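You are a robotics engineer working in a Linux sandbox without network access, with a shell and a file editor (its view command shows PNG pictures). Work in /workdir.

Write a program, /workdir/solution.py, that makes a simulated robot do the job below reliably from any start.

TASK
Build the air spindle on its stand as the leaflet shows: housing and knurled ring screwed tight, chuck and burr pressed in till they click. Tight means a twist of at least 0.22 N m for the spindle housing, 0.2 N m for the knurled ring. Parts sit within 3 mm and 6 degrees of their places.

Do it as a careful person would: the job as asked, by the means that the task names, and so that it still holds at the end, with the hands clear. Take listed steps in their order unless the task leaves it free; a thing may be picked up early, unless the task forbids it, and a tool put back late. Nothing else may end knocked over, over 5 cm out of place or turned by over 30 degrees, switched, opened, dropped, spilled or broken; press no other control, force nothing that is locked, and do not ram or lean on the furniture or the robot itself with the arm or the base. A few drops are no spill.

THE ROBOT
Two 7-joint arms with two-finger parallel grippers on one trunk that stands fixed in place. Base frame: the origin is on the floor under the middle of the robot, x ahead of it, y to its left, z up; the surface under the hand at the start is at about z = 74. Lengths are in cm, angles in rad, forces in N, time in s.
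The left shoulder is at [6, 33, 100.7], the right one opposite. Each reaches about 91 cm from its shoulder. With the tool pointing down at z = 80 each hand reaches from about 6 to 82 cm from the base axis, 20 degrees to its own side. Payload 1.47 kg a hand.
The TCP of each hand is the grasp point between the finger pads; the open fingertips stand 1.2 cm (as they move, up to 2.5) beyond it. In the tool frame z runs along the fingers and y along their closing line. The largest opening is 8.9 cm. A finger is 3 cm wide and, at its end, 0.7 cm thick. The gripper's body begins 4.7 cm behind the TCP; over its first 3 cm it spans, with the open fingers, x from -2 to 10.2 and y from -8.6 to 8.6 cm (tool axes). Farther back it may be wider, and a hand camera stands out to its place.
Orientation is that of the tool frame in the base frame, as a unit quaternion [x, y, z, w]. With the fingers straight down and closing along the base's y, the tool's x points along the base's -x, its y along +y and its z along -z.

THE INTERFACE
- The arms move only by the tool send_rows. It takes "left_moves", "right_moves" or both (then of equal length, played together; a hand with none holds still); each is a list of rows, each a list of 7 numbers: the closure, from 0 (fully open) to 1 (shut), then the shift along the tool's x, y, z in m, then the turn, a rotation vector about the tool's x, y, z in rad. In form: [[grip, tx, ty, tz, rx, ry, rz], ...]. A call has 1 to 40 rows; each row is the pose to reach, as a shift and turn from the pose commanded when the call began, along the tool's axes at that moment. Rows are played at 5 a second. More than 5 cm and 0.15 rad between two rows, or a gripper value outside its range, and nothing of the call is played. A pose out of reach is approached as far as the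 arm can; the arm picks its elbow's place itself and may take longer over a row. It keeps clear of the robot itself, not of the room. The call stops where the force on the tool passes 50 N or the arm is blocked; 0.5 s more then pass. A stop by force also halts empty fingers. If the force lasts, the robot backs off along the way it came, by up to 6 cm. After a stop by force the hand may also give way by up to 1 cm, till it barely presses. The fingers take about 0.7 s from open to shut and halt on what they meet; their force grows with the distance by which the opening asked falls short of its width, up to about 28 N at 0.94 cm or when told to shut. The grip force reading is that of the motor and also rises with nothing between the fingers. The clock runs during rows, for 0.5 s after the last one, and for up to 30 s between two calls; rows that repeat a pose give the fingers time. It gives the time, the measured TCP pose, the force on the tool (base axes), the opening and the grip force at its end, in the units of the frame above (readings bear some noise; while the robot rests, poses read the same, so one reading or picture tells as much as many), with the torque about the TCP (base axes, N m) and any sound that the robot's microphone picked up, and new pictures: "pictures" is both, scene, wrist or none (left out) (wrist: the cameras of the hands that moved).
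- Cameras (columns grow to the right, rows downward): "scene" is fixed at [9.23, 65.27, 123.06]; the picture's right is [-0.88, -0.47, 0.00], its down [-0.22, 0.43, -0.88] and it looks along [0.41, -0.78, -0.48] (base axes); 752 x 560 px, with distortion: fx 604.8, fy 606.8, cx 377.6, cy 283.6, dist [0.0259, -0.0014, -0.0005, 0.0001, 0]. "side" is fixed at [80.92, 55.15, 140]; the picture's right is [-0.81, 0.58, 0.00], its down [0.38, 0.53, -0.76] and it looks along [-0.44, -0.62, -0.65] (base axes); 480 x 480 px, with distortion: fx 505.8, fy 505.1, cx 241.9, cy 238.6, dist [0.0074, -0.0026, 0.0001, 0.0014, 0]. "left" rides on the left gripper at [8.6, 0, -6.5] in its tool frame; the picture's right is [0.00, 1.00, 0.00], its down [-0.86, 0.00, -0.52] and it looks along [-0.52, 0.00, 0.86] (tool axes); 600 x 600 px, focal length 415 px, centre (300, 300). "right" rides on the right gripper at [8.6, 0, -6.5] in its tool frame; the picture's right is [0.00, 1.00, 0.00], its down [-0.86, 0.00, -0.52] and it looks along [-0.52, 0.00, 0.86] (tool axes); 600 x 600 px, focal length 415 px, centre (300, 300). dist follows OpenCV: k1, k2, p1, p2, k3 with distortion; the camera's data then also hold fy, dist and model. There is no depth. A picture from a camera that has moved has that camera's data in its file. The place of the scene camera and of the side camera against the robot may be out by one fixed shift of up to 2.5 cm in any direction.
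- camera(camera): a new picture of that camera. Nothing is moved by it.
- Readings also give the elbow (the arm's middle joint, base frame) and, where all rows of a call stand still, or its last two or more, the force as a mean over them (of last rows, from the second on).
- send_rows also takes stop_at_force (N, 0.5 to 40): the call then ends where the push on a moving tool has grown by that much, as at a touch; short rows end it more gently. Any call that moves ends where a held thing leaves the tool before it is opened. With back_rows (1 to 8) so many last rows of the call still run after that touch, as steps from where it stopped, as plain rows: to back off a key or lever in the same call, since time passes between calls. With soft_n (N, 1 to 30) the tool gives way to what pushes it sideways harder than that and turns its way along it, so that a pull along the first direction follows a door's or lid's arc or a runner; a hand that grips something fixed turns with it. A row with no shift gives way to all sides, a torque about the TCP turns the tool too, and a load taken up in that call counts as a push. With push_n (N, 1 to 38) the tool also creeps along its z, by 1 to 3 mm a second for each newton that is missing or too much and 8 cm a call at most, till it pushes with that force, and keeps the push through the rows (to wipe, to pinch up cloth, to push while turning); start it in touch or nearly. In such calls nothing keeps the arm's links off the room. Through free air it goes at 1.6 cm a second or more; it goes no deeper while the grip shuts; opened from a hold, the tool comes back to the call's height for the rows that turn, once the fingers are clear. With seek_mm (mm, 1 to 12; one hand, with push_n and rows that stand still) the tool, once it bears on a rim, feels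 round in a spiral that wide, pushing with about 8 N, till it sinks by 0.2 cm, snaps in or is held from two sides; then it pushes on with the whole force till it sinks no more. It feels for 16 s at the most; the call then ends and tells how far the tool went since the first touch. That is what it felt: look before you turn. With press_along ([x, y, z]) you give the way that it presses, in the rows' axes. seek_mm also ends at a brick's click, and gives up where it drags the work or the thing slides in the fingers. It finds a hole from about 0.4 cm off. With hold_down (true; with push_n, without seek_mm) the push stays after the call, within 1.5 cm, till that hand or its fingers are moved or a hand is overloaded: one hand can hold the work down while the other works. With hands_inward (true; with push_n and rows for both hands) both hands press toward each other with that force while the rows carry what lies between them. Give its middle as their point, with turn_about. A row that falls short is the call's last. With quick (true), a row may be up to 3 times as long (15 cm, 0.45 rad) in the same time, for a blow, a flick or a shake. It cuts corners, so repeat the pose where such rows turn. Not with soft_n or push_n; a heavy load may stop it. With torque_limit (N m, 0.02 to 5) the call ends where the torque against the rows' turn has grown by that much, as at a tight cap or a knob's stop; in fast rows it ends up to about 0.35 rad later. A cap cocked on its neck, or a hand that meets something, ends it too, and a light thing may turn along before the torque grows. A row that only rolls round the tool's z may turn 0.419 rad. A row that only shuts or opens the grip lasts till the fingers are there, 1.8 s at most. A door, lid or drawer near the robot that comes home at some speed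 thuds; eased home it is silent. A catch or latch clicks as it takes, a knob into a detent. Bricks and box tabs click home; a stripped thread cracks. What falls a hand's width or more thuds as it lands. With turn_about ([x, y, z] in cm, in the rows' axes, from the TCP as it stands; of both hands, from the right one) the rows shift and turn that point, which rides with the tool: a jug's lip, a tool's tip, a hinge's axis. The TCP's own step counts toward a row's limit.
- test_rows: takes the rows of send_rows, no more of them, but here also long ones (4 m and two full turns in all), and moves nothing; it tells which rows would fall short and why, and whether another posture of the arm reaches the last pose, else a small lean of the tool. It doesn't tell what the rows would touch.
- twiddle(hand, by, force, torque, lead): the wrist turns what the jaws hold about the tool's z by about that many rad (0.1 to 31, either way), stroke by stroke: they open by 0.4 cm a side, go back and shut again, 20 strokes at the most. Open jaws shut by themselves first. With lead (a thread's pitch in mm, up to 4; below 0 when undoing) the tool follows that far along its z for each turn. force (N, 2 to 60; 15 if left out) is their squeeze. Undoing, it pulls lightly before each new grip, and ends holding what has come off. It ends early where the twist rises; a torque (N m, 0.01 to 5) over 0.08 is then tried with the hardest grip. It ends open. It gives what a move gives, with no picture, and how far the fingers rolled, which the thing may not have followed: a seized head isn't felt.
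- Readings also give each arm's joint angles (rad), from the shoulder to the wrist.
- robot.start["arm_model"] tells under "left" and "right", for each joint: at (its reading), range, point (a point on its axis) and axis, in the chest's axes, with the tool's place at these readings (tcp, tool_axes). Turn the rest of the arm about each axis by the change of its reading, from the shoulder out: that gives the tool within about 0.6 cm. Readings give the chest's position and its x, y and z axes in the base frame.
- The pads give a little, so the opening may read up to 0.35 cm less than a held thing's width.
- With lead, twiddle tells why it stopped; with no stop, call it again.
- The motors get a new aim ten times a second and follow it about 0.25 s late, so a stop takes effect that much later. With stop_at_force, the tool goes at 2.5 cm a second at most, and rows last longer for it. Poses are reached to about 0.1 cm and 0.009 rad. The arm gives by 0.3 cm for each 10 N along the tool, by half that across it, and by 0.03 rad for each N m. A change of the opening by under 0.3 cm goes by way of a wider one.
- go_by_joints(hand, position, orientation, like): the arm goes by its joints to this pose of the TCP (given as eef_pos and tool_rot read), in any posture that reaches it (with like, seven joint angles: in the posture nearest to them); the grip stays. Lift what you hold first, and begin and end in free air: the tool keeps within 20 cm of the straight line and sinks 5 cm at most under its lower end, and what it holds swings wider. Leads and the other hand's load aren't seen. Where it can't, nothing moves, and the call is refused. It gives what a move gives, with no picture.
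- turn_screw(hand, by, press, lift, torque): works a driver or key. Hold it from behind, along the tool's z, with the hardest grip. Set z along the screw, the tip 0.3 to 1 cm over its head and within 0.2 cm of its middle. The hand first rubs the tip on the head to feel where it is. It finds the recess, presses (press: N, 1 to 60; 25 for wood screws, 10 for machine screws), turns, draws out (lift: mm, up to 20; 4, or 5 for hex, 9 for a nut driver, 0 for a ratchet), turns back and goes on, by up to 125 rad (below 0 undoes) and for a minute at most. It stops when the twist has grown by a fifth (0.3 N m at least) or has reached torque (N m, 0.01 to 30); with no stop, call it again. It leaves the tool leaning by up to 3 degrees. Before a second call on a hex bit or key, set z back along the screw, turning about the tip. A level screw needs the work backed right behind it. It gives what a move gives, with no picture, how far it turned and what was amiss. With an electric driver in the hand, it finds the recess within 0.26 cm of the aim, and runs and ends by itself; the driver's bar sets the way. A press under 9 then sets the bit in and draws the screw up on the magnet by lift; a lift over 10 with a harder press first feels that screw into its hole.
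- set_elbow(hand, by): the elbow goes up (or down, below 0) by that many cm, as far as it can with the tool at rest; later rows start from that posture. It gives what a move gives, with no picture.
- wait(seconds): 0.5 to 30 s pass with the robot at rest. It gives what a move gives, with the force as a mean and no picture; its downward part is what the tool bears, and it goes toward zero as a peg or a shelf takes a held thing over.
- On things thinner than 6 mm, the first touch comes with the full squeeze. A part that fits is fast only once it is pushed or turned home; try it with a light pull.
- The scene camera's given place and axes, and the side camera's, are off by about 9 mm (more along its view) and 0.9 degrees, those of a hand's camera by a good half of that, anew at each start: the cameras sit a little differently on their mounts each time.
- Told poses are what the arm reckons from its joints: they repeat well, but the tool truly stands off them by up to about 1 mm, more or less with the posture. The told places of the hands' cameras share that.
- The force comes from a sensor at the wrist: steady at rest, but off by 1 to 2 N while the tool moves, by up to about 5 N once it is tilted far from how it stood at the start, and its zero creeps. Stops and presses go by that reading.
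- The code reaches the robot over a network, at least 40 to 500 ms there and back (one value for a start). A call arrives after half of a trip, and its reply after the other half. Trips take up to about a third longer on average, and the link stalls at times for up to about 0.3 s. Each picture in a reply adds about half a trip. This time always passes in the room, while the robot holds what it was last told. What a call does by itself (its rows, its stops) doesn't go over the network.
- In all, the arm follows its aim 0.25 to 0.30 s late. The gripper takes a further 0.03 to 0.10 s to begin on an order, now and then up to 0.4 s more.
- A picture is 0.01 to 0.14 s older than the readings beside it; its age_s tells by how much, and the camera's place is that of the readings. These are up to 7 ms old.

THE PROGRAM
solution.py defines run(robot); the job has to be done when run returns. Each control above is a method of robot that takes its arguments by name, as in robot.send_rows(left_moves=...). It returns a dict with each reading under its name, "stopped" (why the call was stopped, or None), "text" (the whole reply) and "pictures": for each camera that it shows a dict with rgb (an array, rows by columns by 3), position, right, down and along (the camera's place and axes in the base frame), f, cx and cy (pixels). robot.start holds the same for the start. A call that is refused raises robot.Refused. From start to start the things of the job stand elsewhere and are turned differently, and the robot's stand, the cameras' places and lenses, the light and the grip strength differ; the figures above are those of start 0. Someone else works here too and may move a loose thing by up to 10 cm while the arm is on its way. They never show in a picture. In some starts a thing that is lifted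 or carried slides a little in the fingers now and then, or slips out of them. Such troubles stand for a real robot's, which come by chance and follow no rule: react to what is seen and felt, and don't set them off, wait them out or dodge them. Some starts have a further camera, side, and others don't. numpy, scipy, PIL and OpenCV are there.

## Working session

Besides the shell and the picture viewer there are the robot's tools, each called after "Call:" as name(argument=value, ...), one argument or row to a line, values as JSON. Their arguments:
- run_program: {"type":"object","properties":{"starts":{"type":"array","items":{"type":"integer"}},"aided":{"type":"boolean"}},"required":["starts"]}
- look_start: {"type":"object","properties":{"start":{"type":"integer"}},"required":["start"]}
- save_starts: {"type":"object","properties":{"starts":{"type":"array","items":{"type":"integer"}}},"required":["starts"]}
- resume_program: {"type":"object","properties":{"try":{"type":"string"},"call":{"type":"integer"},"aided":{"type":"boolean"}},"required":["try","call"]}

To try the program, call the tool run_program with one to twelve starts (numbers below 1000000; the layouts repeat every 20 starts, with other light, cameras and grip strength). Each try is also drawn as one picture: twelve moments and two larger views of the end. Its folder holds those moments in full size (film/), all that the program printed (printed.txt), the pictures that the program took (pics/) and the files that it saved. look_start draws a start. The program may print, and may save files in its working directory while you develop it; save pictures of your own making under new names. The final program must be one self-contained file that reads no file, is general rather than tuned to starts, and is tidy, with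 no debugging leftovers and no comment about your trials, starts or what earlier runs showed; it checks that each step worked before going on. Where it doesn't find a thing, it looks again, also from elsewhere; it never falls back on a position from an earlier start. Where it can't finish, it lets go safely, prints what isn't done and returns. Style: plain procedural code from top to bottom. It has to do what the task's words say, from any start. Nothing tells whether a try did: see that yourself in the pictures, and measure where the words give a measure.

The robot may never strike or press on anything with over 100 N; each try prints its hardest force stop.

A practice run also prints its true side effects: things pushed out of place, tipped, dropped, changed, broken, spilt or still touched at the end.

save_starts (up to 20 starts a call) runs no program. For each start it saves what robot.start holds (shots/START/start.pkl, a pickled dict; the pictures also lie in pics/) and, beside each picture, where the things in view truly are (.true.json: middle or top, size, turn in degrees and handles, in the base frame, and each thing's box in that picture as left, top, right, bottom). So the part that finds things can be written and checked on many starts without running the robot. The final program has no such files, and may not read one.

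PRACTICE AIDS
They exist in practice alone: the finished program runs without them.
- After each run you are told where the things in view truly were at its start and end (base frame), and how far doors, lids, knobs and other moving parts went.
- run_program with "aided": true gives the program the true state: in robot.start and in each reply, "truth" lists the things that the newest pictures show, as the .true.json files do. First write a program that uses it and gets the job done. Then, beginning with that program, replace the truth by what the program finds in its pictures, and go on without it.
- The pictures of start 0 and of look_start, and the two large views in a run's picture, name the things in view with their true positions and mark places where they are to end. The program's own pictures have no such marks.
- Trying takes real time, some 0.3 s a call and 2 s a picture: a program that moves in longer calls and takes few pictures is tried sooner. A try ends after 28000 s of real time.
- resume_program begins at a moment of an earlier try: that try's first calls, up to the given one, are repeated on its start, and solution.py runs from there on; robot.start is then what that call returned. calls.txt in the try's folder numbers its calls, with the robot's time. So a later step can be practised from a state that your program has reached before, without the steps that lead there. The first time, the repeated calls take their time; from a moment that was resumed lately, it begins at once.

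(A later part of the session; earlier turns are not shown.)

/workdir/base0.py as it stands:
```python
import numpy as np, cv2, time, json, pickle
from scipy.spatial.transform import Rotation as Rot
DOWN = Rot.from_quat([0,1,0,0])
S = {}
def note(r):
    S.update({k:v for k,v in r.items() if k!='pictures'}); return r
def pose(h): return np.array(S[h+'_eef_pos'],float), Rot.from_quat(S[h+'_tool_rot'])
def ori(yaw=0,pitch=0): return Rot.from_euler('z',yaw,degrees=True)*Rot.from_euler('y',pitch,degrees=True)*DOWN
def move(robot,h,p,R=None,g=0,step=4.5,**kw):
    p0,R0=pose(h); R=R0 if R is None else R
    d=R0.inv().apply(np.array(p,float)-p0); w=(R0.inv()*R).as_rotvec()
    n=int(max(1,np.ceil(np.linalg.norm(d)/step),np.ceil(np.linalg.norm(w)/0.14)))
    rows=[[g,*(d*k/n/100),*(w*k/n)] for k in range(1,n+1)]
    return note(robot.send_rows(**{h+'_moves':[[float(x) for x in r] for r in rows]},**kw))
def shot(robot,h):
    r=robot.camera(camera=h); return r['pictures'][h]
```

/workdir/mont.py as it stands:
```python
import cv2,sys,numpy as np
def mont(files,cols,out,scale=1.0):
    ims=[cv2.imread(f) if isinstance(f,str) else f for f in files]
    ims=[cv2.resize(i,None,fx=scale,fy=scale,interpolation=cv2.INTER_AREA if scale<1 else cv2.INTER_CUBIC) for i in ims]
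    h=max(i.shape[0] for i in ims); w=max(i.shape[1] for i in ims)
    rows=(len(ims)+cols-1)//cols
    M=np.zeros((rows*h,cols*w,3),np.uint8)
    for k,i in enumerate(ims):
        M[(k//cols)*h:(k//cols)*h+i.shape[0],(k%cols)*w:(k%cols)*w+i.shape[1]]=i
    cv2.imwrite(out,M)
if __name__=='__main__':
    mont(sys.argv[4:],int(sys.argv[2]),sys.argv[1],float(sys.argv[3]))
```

Call:
run_program(
  starts=[0],
  aided=true,
)

```text
start 0: the program ran to its end; ended at 18 s after 19 calls; force stops 0; side effects: none; picture: runs/002_start0/film.png
truly, at the start (base frame, cm): float piston middle [45.2, 3.5, 75.0], turned -29.0 degrees; fibre vane middle [33.5, -20.6, 76.7], turned 0.0 degrees; float piston middle [48.7, 7.4, 75.0], turned -120.0 degrees; fibre vane middle [33.5, -24.2, 76.7], turned 0.0 degrees; float piston middle [58.9, 22.2, 75.0], turned 135.0 degrees; fibre vane middle [33.5, -27.8, 76.7], turned 0.0 degrees; float piston middle [71.7, 14.4, 75.0], turned 164.0 degrees; fibre vane middle [33.5, -31.4, 76.7], turned 0.0 degrees; bronze end plate middle [46.1, -21.2, 75.4], turned -127.0 degrees; red end plate middle [27.3, 5.9, 74.5], turned 21.0 degrees; ball bearing middle [35.1, 2.1, 74.4], turned -96.0 degrees; ball bearing middle [57.5, -6.4, 74.4], turned 163.0 degrees; slotted rotor middle [33.2, -7.7, 75.7], turned -21.0 degrees; motor liner middle [28.3, 28.0, 76.3], turned -96.0 degrees; spindle nose middle [47.8, -34.7, 77.3], turned 33.0 degrees; rubber bellows middle [38.8, -41.3, 75.2], turned 72.0 degrees
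truly, at the end (base frame, cm): float piston middle [45.2, 3.5, 75.0], turned -29.0 degrees; fibre vane middle [33.5, -20.6, 76.7], turned 0.0 degrees; float piston middle [48.7, 7.4, 75.0], turned -120.0 degrees; fibre vane middle [33.5, -24.2, 76.7], turned 0.0 degrees; float piston middle [58.9, 22.2, 75.0], turned 135.0 degrees; fibre vane middle [33.5, -27.8, 76.7], turned 0.0 degrees; float piston middle [71.7, 14.4, 75.0], turned 164.0 degrees; fibre vane middle [33.5, -31.4, 76.7], turned 0.0 degrees; bronze end plate middle [46.1, -21.2, 75.4], turned -127.0 degrees; red end plate middle [27.3, 5.9, 74.5], turned 21.0 degrees; ball bearing middle [35.1, 2.1, 74.4], turned -96.0 degrees; ball bearing middle [57.5, -6.4, 74.4], turned 163.0 degrees; slotted rotor middle [33.2, -7.7, 75.7], turned -21.0 degrees; motor liner middle [28.3, 28.0, 76.3], turned -96.0 degrees; spindle nose middle [47.8, -34.7, 77.3], turned 33.0 degrees; rubber bellows middle [38.8, -41.3, 75.2], turned 72.0 degrees
 [33.5, -24.2, 76.7], 'size': [1.0, 0.3, 3.8], 'yaw': 0.0, 'tilt': 0, 'foot_top_z': [74.8, 78.5]}, {'name': 'float piston', 'centre': [58.9, 22.2, 75.0], 'size': [0.9, 0.9, 2.0], 'yaw': 135.0, 'tilt': 0, 'foot_top_z': [74.0, 76.0]}, {'name': 'fibre vane', 'centre': [33.5, -27.8, 76.7], 'size': [1.0, 0.3, 3.8], 'yaw': 0.0, 'tilt': 0, 'foot_top_z': [74.8, 78.5]}, {'name': 'float piston', 'centre': [71.7, 14.4, 75.0], 'size': [0.9, 0.9, 2.0], 'yaw': 164.0, 'tilt': 0, 'foot_top_z': [74.0, 76.0]}, {'name': 'fibre vane', 'centre': [33.5, -31.4, 76.7], 'size': [1.0, 0.3, 3.8], 'yaw': 0.0, 'tilt': 0, 'foot_top_z': [74.8, 78.5]}, {'name': 'bronze end plate', 'centre': [46.1, -21.2, 75.4], 'size': [5.0, 5.0, 2.7], 'yaw': -127.0, 'tilt': 0, 'foot_top_z': [74.0, 76.7]}, {'name': 'red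 end plate', 'centre': [27.3, 5.9, 74.5], 'size': [5.0, 5.0, 1.1], 'yaw': 21.0, 'tilt': 0, 'foot_top_z': [74.0, 75.1]}, {'name': 'ball bearing', 'centre': [35.1, 2.1, 74.4], 'size': [2.6, 2.6, 0.8], 'yaw': -96.0, 'tilt': 0, 'foot_top_z': [74.0, 74.8]}, {'name': 'ball bearing', 'centre': [57.5, -6.4, 74.4], 'size': [2.6, 2.6, 0.8], 'yaw': 163.0, 'tilt': 0, 'foot_top_z': [74.0, 74.8]}, {'name': 'slotted rotor', 'centre': [33.2, -7.7, 75.7], 'size': [3.4, 3.4, 7.3], 'yaw': -21.0, 'tilt': 90, 'foot_top_z': [73.3, 78.1]}, {'name': 'motor liner', 'centre': [28.3, 28.0, 76.3], 'size': [5.0, 5.0, 4.6], 'yaw': -96.0, 'tilt': 0, 'foot_top_z': [74.0, 78.6]}, {'name': 'spindle nose', 'centre': [47.8, -34.7, 77.3], 'size': [3.5, 3.5, 6.7], 'yaw': 33.0, 'tilt': 0, 'foot_top_z': [74.0, 80.7]}, {'name': 'rubber bellows', 'centre': [38.8, -41.3, 75.2], 'size': [4.9, 4.9, 2.4], 'yaw': 72.0, 'tilt': 0, 'foot_top_z': [74.0, 76.4]}]}
time_s: 18.0
left_eef_pos: [35.09, 34.9, 105.02]
left_tool_rot: [0.0, 1.0, 0.0, 0.0]
left_force: [-0.3, -0.3, 0.2]
left_wrist_torque: [0.03, -0.03, 0.01]
left_finger_gap: 8.88
left_grasp_force: 0.0
left_joint angles: [0.515, -0.723, -0.408, 2.36, -0.267, 1.466, -2.911]
left_elbow: [-6.71, 42.6, 125.9]
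right_eef_pos: [48.94, -5.08, 87.88]
right_tool_rot: [0.002, 0.962, 0.0, -0.271]
right_force: [0.0, 0.0, -0.1]
right_wrist_torque: [-0.01, 0.02, 0.01]
right_finger_gap: 8.88
right_grasp_force: 0.1
right_joint angles: [2.89, -0.998, -1.991, 1.381, -0.476, 1.677, -2.243]
right_elbow: [32.22, -34.79, 114.8]
right joints allow a turn about the tool's z of: [5.411, -1.047]
chest position: [-0.01, -0.03, 100.72]
chest axes: [[1.0, 0.0, 0.0001], [0.0, 1.0, 0.0001], [-0.0001, -0.0001, 1.0]]
```

```bash
cd /workdir; R=runs/002_start0; ls $R $R/pics; cat $R/calls.txt | head -8; sed -n 2p $R/printed.txt; python3 - <<'E'
import cv2,glob
from mont import mont
fs=sorted(glob.glob('runs/002_start0/pics/*right.png'))
print(fs)
ims=[cv2.rotate(cv2.imread(f),cv2.ROTATE_180) for f in fs]
o=1 if '000' in fs[0].split('/')[-1] else 0
mont([ims[o+i] for i in (5,3,1,4,2,0)],3,'v/a.png')
mont(ims[-2:],2,'v/b.png',1.4)
E
```

```text
runs/002_start0:
calls.txt
film
film.png
pics
printed.txt
solution.py

runs/002_start0/pics:
000_left.json
000_left.png
000_right.json
000_right.png
000_scene.json
000_scene.png
000_side.json
000_side.png
003_right.json
003_right.png
006_right.json
006_right.png
008_right.json
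008_right.png
010_right.json
010_right.png
013_right.json
013_right.png
015_right.json
015_right.png
016_right.json
016_right.png
019_right.json
019_right.png
022_right.json
022_right.png
1 2.4 s send_rows
2 4.6 s send_rows
3 4.7 s camera
4 6.1 s send_rows
5 6.2 s camera
6 7.8 s send_rows
7 7.9 s camera
8 9.5 s send_rows
['Refused', '__class__', '__delattr__', '__dict__', '__dir__', '__doc__', '__eq__', '__firstlineno__', '__format__', '__ge__', '__getattr__', '__getattribute__', '__getstate__', '__gt__', '__hash__', '__init__', '__init_subclass__', '__le__', '__lt__', '__module__', '__ne__', '__new__', '__reduce__', '__reduce_ex__', '__repr__', '__setattr__', '__sizeof__', '__static_attributes__', '__str__', '__subclasshook__', '__weakref__', '_answer', '_n', 'start']
['runs/002_start0/pics/000_right.png', 'runs/002_start0/pics/003_right.png', 'runs/002_start0/pics/006_right.png', 'runs/002_start0/pics/008_right.png', 'runs/002_start0/pics/010_right.png', 'runs/002_start0/pics/013_right.png', 'runs/002_start0/pics/015_right.png', 'runs/002_start0/pics/016_right.png', 'runs/002_start0/pics/019_right.png', 'runs/002_start0/pics/022_right.png']
```

View /workdir/v/a.png

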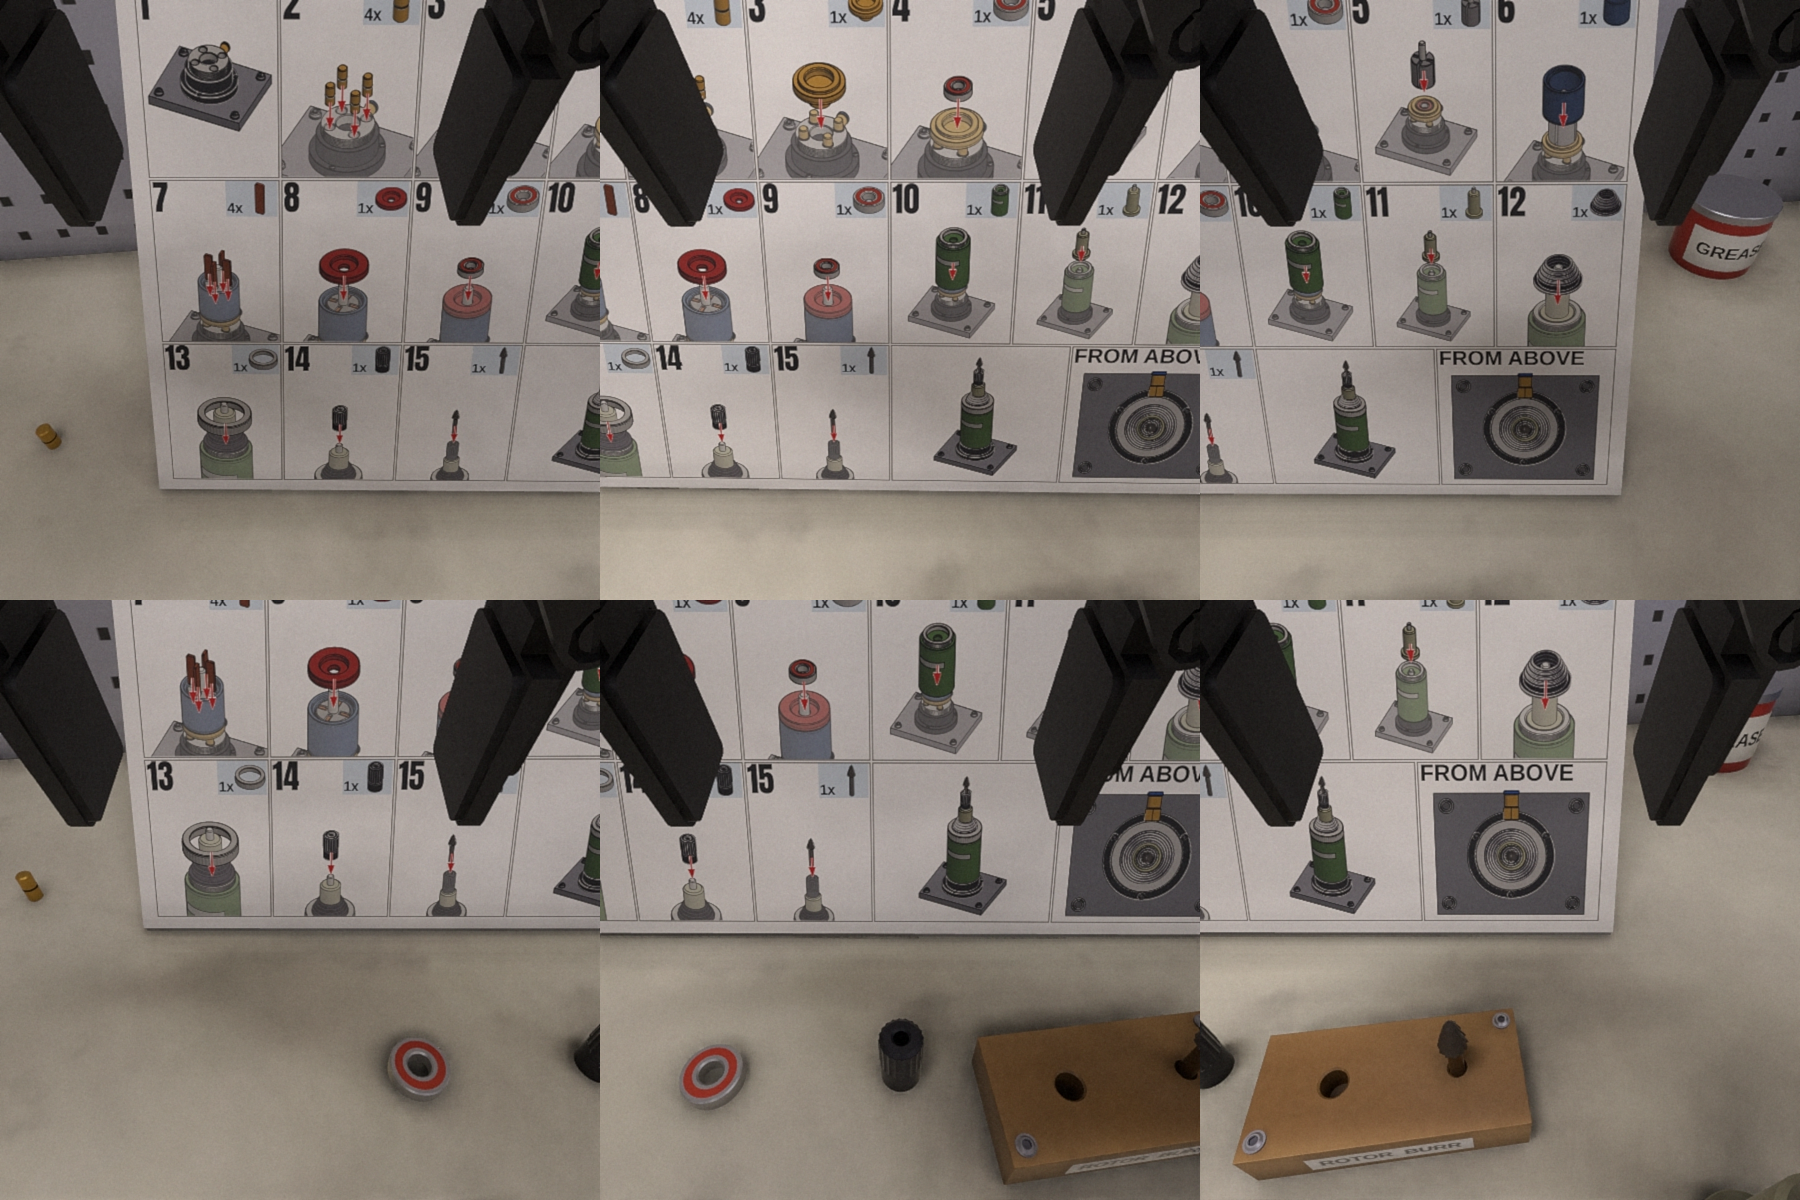

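View /workdir/v/b.png

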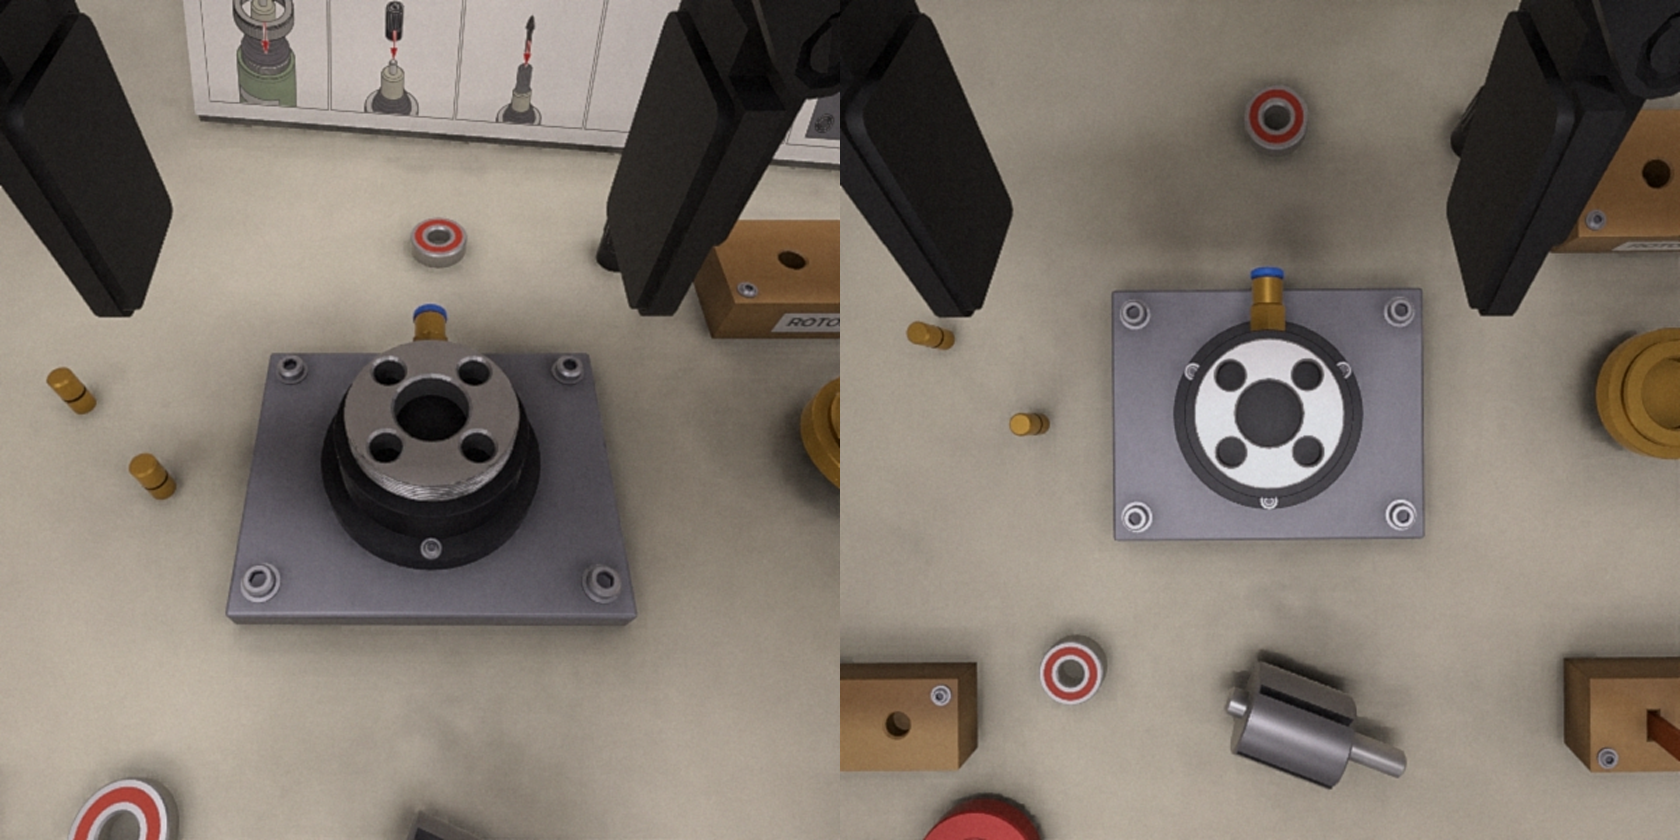

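```bash
cd /workdir
cat base0.py > solution.py; cat >> solution.py <<'E'
def run(robot):
    note(robot.start)
    # finger silhouettes
    move(robot,'left',[45,36,92])
    for g in (0,0.25,0.5,0.75,0.9,1.0):
        r=note(robot.send_rows(left_moves=[[g,0,0,0,0,0,0]]))
        print('g',g,r['left_finger_gap'],r['left_grasp_force'],r['time_s'],r['left_eef_pos']); shot(robot,'left')
    # touch table
    for g in (1.0,0.9,0.75,0.5,0.25,0):
        move(robot,'left',[45,38,78],g=g); note(robot.send_rows(left_moves=[[g,0,0,0,0,0,0]]))
        r=move(robot,'left',[45,38,74.5],g=g,step=0.1,stop_at_force=3)
        print('touch',g,r['left_finger_gap'],r['left_eef_pos'],r['left_force'],r['stopped'],r['time_s'])
        r=note(robot.send_rows(left_moves=[[g,0,0,0,0,0,0]]*8,push_n=4))
        print('   push',r['left_eef_pos'],r['left_force'],r['stopped'],r['time_s'])
    print(r['text'])
    r=move(robot,'left',[45,38,85],ori())
    for k in range(4):
        r=move(robot,'left',[45,38,85],ori()); print(r['left_eef_pos'],r['left_tool_rot'],r['time_s'])
    for k in range(10):
        r=note(robot.send_rows(left_moves=[[0,0.0003*(1 if k<5 else -1),0,0,0,0,0]])); print(r['left_eef_pos'],r['left_tool_rot'])
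    # look at the other gripper
    move(robot,'left',[40,15,98],ori(0))
    move(robot,'right',[40,-8,100],ori(0))
    r=move(robot,'right',[42,-10,104],ori(-90,121),g=0);print(r['stopped'],r['right_eef_pos'],r['right_tool_rot'])
    shot(robot,'right')
    move(robot,'left',[40,15,98],ori(90)); shot(robot,'right')
    move(robot,'left',[40,15,98],ori(90),g=0.5); shot(robot,'right')
    move(robot,'left',[40,15,98],ori(90),g=0.85); shot(robot,'right')
    move(robot,'left',[35,35,105],ori(0))
    move(robot,'right',[45,-10,100],ori(0))
    for yaw,pit in ((0,0),(-60,0),(-120,0),(-180,0),(-90,30),(0,30),(0,-15)):
        R=ori(yaw,pit); r=move(robot,'right',np.array([45,-5,78.5])-R.apply([0,0,7]),R); shot(robot,'right')
        print(yaw,pit,r['stopped'],r['right_eef_pos'],r['right_joint angles'])
    for p in ((40,-5,95),(50,5,90),(50,-15,90)):
        move(robot,'right',p,ori(0)); shot(robot,'right')
E
```

```text
(no output)
```

Call:
run_program(
  starts=[0],
)

```text
start 0: the program ran to its end; ended at 122 s after 84 calls; force stops 0; side effects: none; picture: runs/003_start0/film.png
truly, at the start (base frame, cm): float piston middle [45.2, 3.5, 75.0], turned -29.0 degrees; fibre vane middle [33.5, -20.6, 76.7], turned 0.0 degrees; float piston middle [48.7, 7.4, 75.0], turned -120.0 degrees; fibre vane middle [33.5, -24.2, 76.7], turned 0.0 degrees; float piston middle [58.9, 22.2, 75.0], turned 135.0 degrees; fibre vane middle [33.5, -27.8, 76.7], turned 0.0 degrees; float piston middle [71.7, 14.4, 75.0], turned 164.0 degrees; fibre vane middle [33.5, -31.4, 76.7], turned 0.0 degrees; bronze end plate middle [46.1, -21.2, 75.4], turned -127.0 degrees; red end plate middle [27.3, 5.9, 74.5], turned 21.0 degrees; ball bearing middle [35.1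, 2.1, 74.4], turned -96.0 degrees; ball bearing middle [57.5, -6.4, 74.4], turned 163.0 degrees; slotted rotor middle [33.2, -7.7, 75.7], turned -21.0 degrees; motor liner middle [28.3, 28.0, 76.3], turned -96.0 degrees; spindle nose middle [47.8, -34.7, 77.3], turned 33.0 degrees; rubber bellows middle [38.8, -41.3, 75.2], turned 72.0 degrees
truly, at the end (base frame, cm): float piston middle [45.2, 3.5, 75.0], turned -29.0 degrees; fibre vane middle [33.5, -20.6, 76.7], turned 0.0 degrees; float piston middle [48.7, 7.4, 75.0], turned -120.0 degrees; fibre vane middle [33.5, -24.2, 76.7], turned 0.0 degrees; float piston middle [58.9, 22.2, 75.0], turned 135.0 degrees; fibre vane middle [33.5, -27.8, 76.7], turned 0.0 degrees; float piston middle [71.7, 14.4, 75.0], turned 164.0 degrees; fibre vane middle [33.5, -31.4, 76.7], turned 0.0 degrees; bronze end plate middle [46.1, -21.2, 75.4], turned -127.0 degrees; red end plate middle [27.3, 5.9, 74.5], turned 21.0 degrees; ball bearing middle [35.1, 2.1, 74.4], turned -96.0 degrees; ball bearing middle [57.5, -6.4, 74.4], turned 163.0 degrees; slotted rotor middle [33.2, -7.7, 75.7], turned -21.0 degrees; motor liner middle [28.3, 28.0, 76.3], turned -96.0 degrees; spindle nose middle [47.8, -34.7, 77.3], turned 33.0 degrees; rubber bellows middle [38.8, -41.3, 75.2], turned 72.0 degrees
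.8
   push [44.98, 38.06, 75.95] [-2.0, 0.3, 3.9] None 53.1
touch 0 8.88 [44.98, 37.98, 75.22] [-0.1, -0.1, 0.3] stopped in row 29 (left hand): the force on the tool changed by as much as was asked; the commanded pose now lies on the row's line, as far along as the tool got 61.7
   push [44.99, 37.99, 75.21] [-1.1, 0.2, 3.7] None 64.0
time_s: 64.0
left_eef_pos: [44.99, 37.99, 75.21]
left_tool_rot: [0.001, 1.0, 0.0, 0.0]
left_force: [-1.1, 0.2, 3.7]
left_mean force: [-1.47, 0.11, 3.93]
left_wrist_torque: [-0.04, 0.02, -0.02]
left_finger_gap: 8.88
left_grasp_force: 0.1
left_joint angles: [1.874, -0.463, -2.087, 2.478, -0.798, 0.572, -2.693]
left_elbow: [15.02, 46.31, 125.81]
right_eef_pos: [43.17, -16.55, 106.75]
right_tool_rot: [-0.001, 1.0, -0.001, 0.0]
right_force: [-0.1, 0.4, 0.0]
right_mean force: [0.05, 0.4, 0.04]
right_wrist_torque: [-0.05, -0.01, 0.0]
right_finger_gap: 8.88
right_grasp_force: 0.0
right_joint angles: [1.48, -0.421, -0.867, 1.997, -0.319, 1.435, -2.44]
right_elbow: [9.2, -42.19, 128.81]
left joints allow a turn about the tool's z of: [0.524, -6.283]
chest position: [-0.01, -0.02, 100.72]
chest axes: [[1.0, 0.0, 0.0001], [0.0, 1.0, 0.0], [-0.0001, 0.0, 1.0]]
[44.97, 37.99, 84.91] [0.0, 1.0, 0.0, 0.0] 66.3
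[44.96, 38.01, 85.02] [0.0, 1.0, 0.0, 0.0] 67.2
[45.04, 38.02, 85.03] [0.001, 1.0, 0.0, 0.0] 68.1
[44.95, 38.0, 85.01] [-0.004, 1.0, 0.0, 0.0] 69.0
[44.96, 38.0, 85.01] [-0.004, 1.0, 0.0, 0.0]
[44.96, 38.0, 85.01] [-0.004, 1.0, 0.0, 0.0]
[44.96, 38.0, 85.01] [-0.004, 1.0, 0.0, 0.0]
[44.87, 37.95, 85.01] [-0.004, 1.0, 0.0, 0.0]
[44.87, 37.95, 85.01] [-0.004, 1.0, 0.0, 0.0]
[44.87, 37.95, 85.01] [-0.004, 1.0, 0.0, 0.0]
[44.87, 37.95, 85.01] [-0.004, 1.0, 0.0, 0.0]
[44.98, 37.99, 85.01] [-0.004, 1.0, 0.0, 0.0]
[44.97, 38.0, 85.01] [-0.004, 1.0, 0.0, 0.0]
[44.98, 38.0, 85.01] [-0.004, 1.0, 0.0, 0.0]
None [42.0, -10.07, 104.02] [-0.344, -0.346, -0.617, 0.618]
0 0 None [44.93, -5.07, 85.49] [1.614, 0.351, -1.038, 2.145, 0.401, 0.86, -2.808]
-60 0 None [45.05, -5.01, 85.49] [1.759, 0.482, -1.216, 2.131, 0.579, 0.918, -1.888]
-120 0 None [45.04, -4.96, 85.54] [1.864, 0.682, -1.375, 2.114, 0.799, 1.033, -0.983]
-180 0 None [44.95, -5.03, 85.49] [1.89, 0.873, -1.475, 2.087, 0.967, 1.182, -0.037]
-90 30 None [45.05, -8.44, 84.56] [1.655, 0.318, -1.293, 2.36, 1.175, 0.876, -2.058]
0 30 None [48.51, -5.04, 84.62] [1.042, 0.813, -0.819, 1.456, 0.684, 1.663, -3.032]
0 -15 None [43.17, -5.05, 85.15] [2.063, 0.265, -1.354, 2.412, 0.175, 0.485, -2.546]
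```

```bash
cd /workdir; ls runs; ls runs/003*/pics | grep png | tr '\n' ' '; head -30 runs/003*/printed.txt
```

```text
002_start0
003_start0
000_left.png 000_right.png 000_scene.png 000_side.png 003_left.png 005_left.png 008_left.png 010_left.png 012_left.png 014_left.png 068_right.png 070_right.png 072_right.png 075_right.png 080_right.png 082_right.png 085_right.png 087_right.png 090_right.png 092_right.png 094_right.png 097_right.png 099_right.png 101_right.png g 0 8.88 0.1 2.7 [45.0, 35.96, 91.98]
g 0.25 6.68 0.1 4.0 [45.01, 35.96, 91.98]
g 0.5 4.4 0.0 5.3 [45.01, 35.96, 91.98]
g 0.75 2.2 0.1 7.0 [45.01, 35.96, 91.98]
g 0.9 0.8 0.1 8.3 [45.01, 35.96, 91.98]
g 1.0 0.0 23.3 9.6 [45.01, 35.96, 91.98]
touch 1.0 0.0 [44.95, 38.0, 76.43] [-0.3, -0.2, 1.0] stopped in row 19 (left hand): the force on the tool changed by as much as was asked; the commanded pose now lies on the row's line, as far along as the tool got 16.6
   push [44.95, 38.0, 76.43] [-1.2, 0.2, 3.6] None 18.8
touch 0.9 0.8 [45.03, 38.0, 76.49] [-0.1, 0.2, 0.4] stopped in row 16 (left hand): the force on the tool changed by as much as was asked; the commanded pose now lies on the row's line, as far along as the tool got 25.0
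   push [45.03, 38.0, 76.49] [-1.5, 0.3, 3.5] None 27.2
touch 0.75 2.2 [45.01, 38.02, 76.54] [-0.1, -0.1, 0.1] stopped in row 16 (left hand): the force on the tool changed by as much as was asked; the commanded pose now lies on the row's line, as far along as the tool got 32.8
   push [45.01, 38.02, 76.54] [-1.7, 0.2, 3.5] None 35.1
touch 0.5 4.48 [45.02, 37.98, 76.36] [-0.2, 0.1, 0.2] stopped in row 17 (left hand): the force on the tool changed by as much as was asked; the commanded pose now lies on the row's line, as far along as the tool got 41.3
   push [45.02, 37.99, 76.35] [-1.6, 0.0, 3.9] None 43.6
touch 0.25 6.72 [44.97, 38.05, 75.96] [-0.1, 0.1, 0.4] stopped in row 22 (left hand): the force on the tool changed by as much as was asked; the commanded pose now lies on the row's line, as far along as the tool got 50.8
   push [44.98, 38.06, 75.95] [-2.0, 0.3, 3.9] None 53.1
touch 0 8.88 [44.98, 37.98, 75.22] [-0.1, -0.1, 0.3] stopped in row 29 (left hand): the force on the tool changed by as much as was asked; the commanded pose now lies on the row's line, as far along as the tool got 61.7
   push [44.99, 37.99, 75.21] [-1.1, 0.2, 3.7] None 64.0
time_s: 64.0
left_eef_pos: [44.99, 37.99, 75.21]
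left_tool_rot: [0.001, 1.0, 0.0, 0.0]
left_force: [-1.1, 0.2, 3.7]
left_mean force: [-1.47, 0.11, 3.93]
left_wrist_torque: [-0.04, 0.02, -0.02]
left_finger_gap: 8.88
left_grasp_force: 0.1
left_joint angles: [1.874, -0.463, -2.087, 2.478, -0.798, 0.572, -2.693]
left_elbow: [15.02, 46.31, 125.81]
right_eef_pos: [43.17, -16.55, 106.75]
right_tool_rot: [-0.001, 1.0, -0.001, 0.0]
```

```bash
cd /workdir; R=runs/003_start0/pics; python3 mont.py v/a.png 4 0.7 $R/0{03,05,08,10,12,14}_left.png $R/0{68,70,72,75}_right.png $R/0{82,90}_right.png; ls -la --time-style=full-iso runs/003_start0 $R | awk '{print $7,$9}' | grep -v json | tr '\n' ';' | sed 's/\.[0-9]\{9\}//g'
```

```text
 ; ;14:22:28 .;14:19:59 ..;00:00:00 calls.txt;14:22:28 film;00:00:00 film.png;14:22:17 pics;14:22:09 printed.txt;14:19:59 solution.py; ; ; ;14:22:17 .;14:22:28 ..;00:00:00 000_left.png;00:00:00 000_right.png;00:00:00 000_scene.png;00:00:00 000_side.png;00:00:00 003_left.png;00:00:00 005_left.png;00:00:00 008_left.png;00:00:00 010_left.png;00:00:00 012_left.png;00:00:00 014_left.png;00:00:00 068_right.png;00:00:00 070_right.png;00:00:00 072_right.png;00:00:00 075_right.png;00:00:00 080_right.png;00:00:00 082_right.png;00:00:00 085_right.png;00:00:00 087_right.png;00:00:00 090_right.png;00:00:00 092_right.png;00:00:00 094_right.png;00:00:00 097_right.png;00:00:00 099_right.png;00:00:00 101_right.png;
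```

View /workdir/v/a.png

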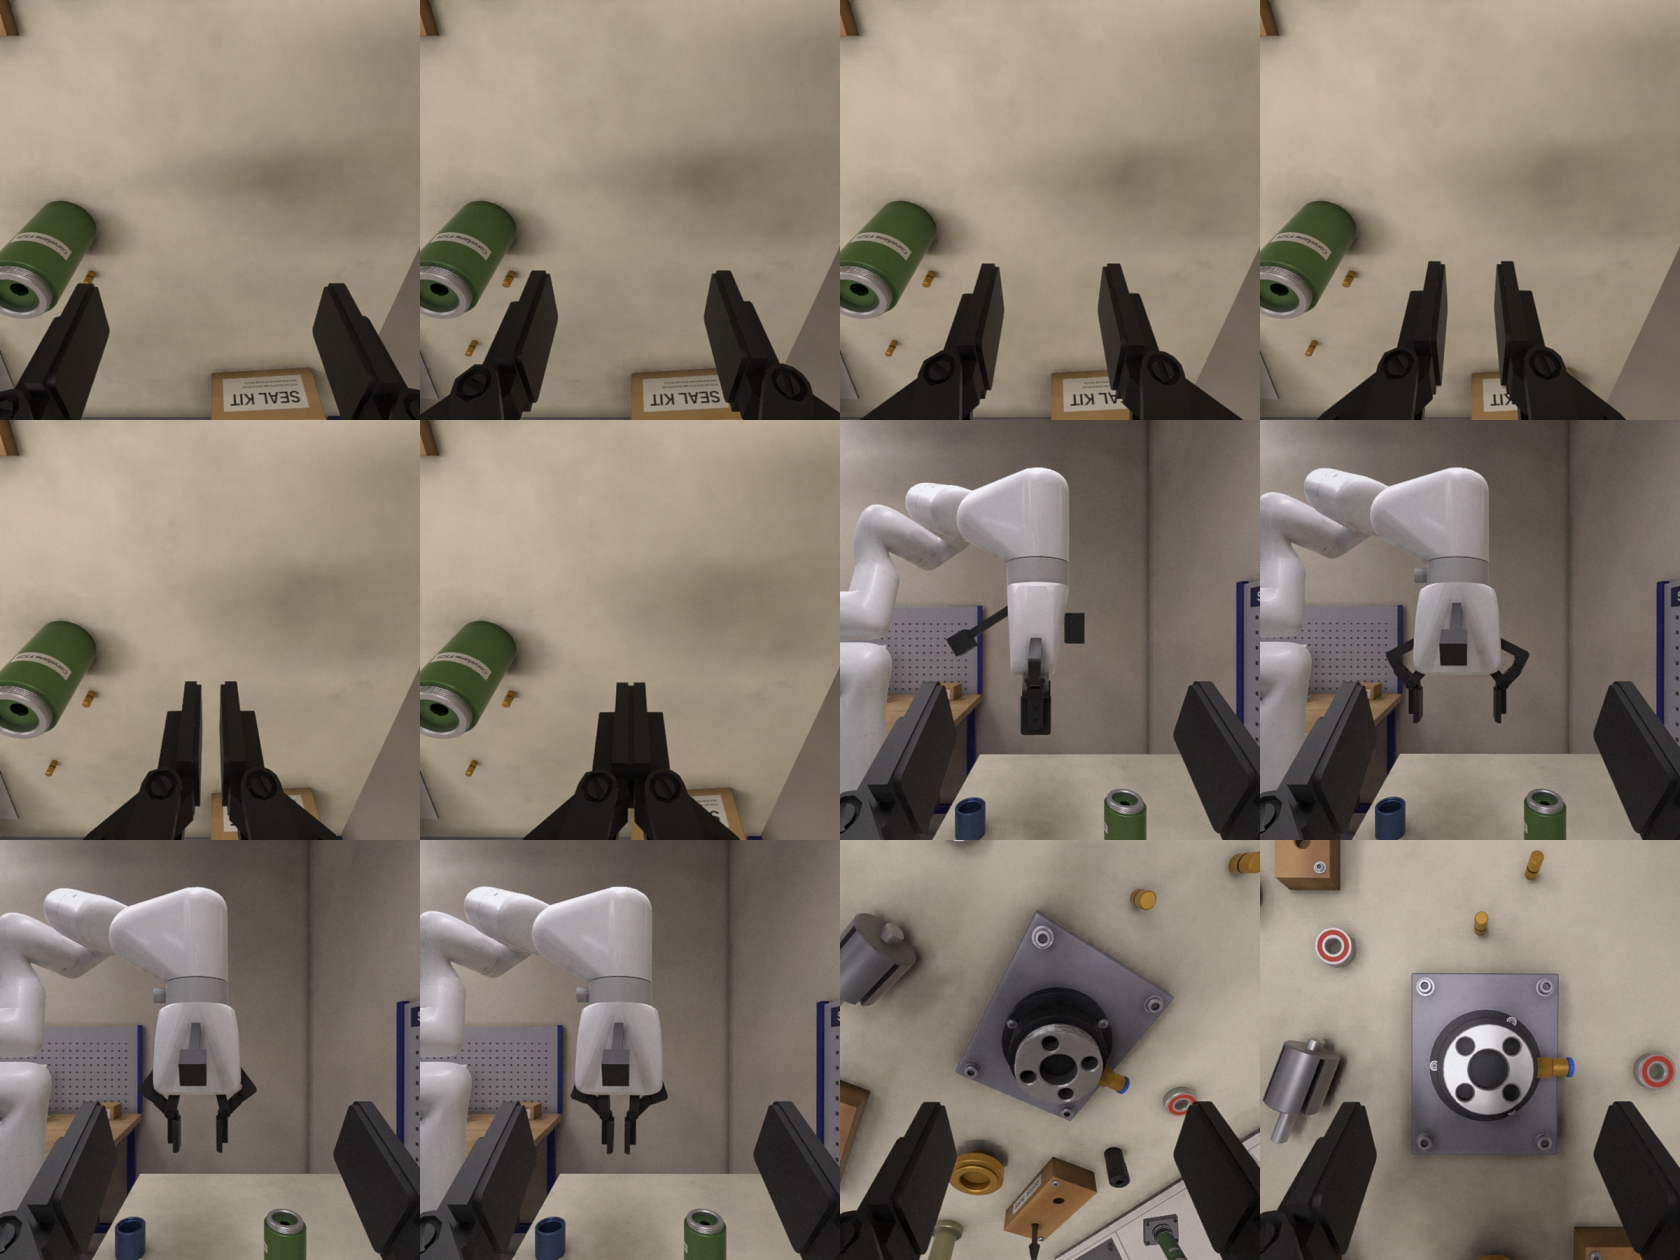

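```bash
cd /workdir
python3 - <<'E'
import pickle,numpy as np,cv2
from scipy.spatial.transform import Rotation as Rot
from mont import mont
for s in range(20):
    st=pickle.load(open(f'shots/{s}/start.pkl','rb'))
    o=[]
    for h in ('left','right'):
        p=st['pictures'][h]; R=Rot.from_quat(st[h+'_tool_rot'])
        o+=[R.inv().apply(p['position']-st[h+'_eef_pos']).round(2).tolist(),R.inv().apply(p['along']).round(3).tolist(),p['f'],p['cx'],p['rgb'].shape[0],p.get('dist')]
    print(s,*o)
a=cv2.imread('runs/003_start0/pics/080_right.png')[170:470,150:450]
b=cv2.imread('runs/003_start0/pics/090_right.png')[170:470,180:480]
mont([a,b],2,'v/a.png',2.6)
E
```

```text
0 [8.6, -0.04, -6.4] [-0.517, 0.001, 0.856] 415.3 300.0 600 None [8.59, -0.01, -6.4] [-0.517, 0.002, 0.856] 415.3 300.0 600 None
1 [8.6, -0.01, -6.4] [-0.516, -0.001, 0.856] 415.3 300.0 600 None [8.63, -0.01, -6.39] [-0.517, 0.001, 0.856] 415.3 300.0 600 None
2 [8.64, 0.04, -6.4] [-0.518, 0.001, 0.855] 415.3 300.0 600 None [8.72, 0.02, -6.38] [-0.517, 0.001, 0.856] 415.3 300.0 600 None
3 [8.57, -0.01, -6.36] [-0.518, -0.0, 0.855] 415.3 300.0 600 None [8.61, 0.01, -6.38] [-0.519, -0.0, 0.855] 415.3 300.0 600 None
4 [8.59, 0.0, -6.41] [-0.517, 0.0, 0.856] 415.3 300.0 600 None [8.61, 0.02, -6.42] [-0.518, 0.0, 0.855] 415.3 300.0 600 None
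5 [8.67, 0.01, -6.36] [-0.518, -0.001, 0.855] 415.3 300.0 600 None [8.65, 0.01, -6.37] [-0.518, -0.002, 0.855] 415.3 300.0 600 None
6 [8.65, 0.03, -6.41] [-0.517, -0.001, 0.856] 415.3 300.0 600 None [8.68, 0.01, -6.43] [-0.517, -0.001, 0.856] 415.3 300.0 600 None
7 [8.58, 0.03, -6.39] [-0.517, -0.0, 0.856] 415.3 300.0 600 None [8.64, 0.04, -6.39] [-0.517, -0.001, 0.856] 415.3 300.0 600 None
8 [8.6, 0.02, -6.4] [-0.516, -0.001, 0.856] 415.3 300.0 600 None [8.62, 0.04, -6.4] [-0.516, -0.001, 0.857] 415.3 300.0 600 None
9 [8.59, -0.01, -6.38] [-0.518, -0.0, 0.856] 415.3 300.0 600 None [8.62, 0.03, -6.4] [-0.518, -0.0, 0.855] 415.3 300.0 600 None
10 [8.67, 0.0, -6.4] [-0.518, 0.002, 0.856] 415.3 300.0 600 None [8.63, -0.01, -6.41] [-0.517, 0.001, 0.856] 415.3 300.0 600 None
11 [8.66, 0.0, -6.41] [-0.517, -0.001, 0.856] 415.3 300.0 600 None [8.61, -0.05, -6.39] [-0.516, 0.001, 0.857] 415.3 300.0 600 None
12 [8.57, 0.02, -6.38] [-0.517, -0.0, 0.856] 415.3 300.0 600 None [8.66, 0.03, -6.37] [-0.517, -0.001, 0.856] 415.3 300.0 600 None
13 [8.62, 0.01, -6.39] [-0.517, -0.002, 0.856] 415.3 300.0 600 None [8.64, 0.03, -6.37] [-0.516, -0.001, 0.856] 415.3 300.0 600 None
14 [8.66, 0.0, -6.37] [-0.516, 0.0, 0.857] 415.3 300.0 600 None [8.68, -0.02, -6.39] [-0.515, 0.001, 0.857] 415.3 300.0 600 None
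15 [8.66, -0.02, -6.41] [-0.516, -0.001, 0.857] 415.3 300.0 600 None [8.61, -0.04, -6.4] [-0.516, 0.0, 0.856] 415.3 300.0 600 None
16 [8.6, 0.02, -6.4] [-0.518, 0.001, 0.855] 415.3 300.0 600 None [8.69, 0.04, -6.39] [-0.518, 0.0, 0.855] 415.3 300.0 600 None
17 [8.66, -0.03, -6.42] [-0.518, 0.001, 0.856] 415.3 300.0 600 None [8.62, -0.05, -6.42] [-0.518, 0.002, 0.856] 415.3 300.0 600 None
18 [8.63, 0.05, -6.35] [-0.517, -0.001, 0.856] 415.3 300.0 600 None [8.64, 0.04, -6.37] [-0.516, -0.0, 0.857] 415.3 300.0 600 None
19 [8.62, -0.03, -6.37] [-0.516, 0.001, 0.856] 415.3 300.0 600 None [8.64, 0.02, -6.4] [-0.515, 0.001, 0.857] 415.3 300.0 600 None
```

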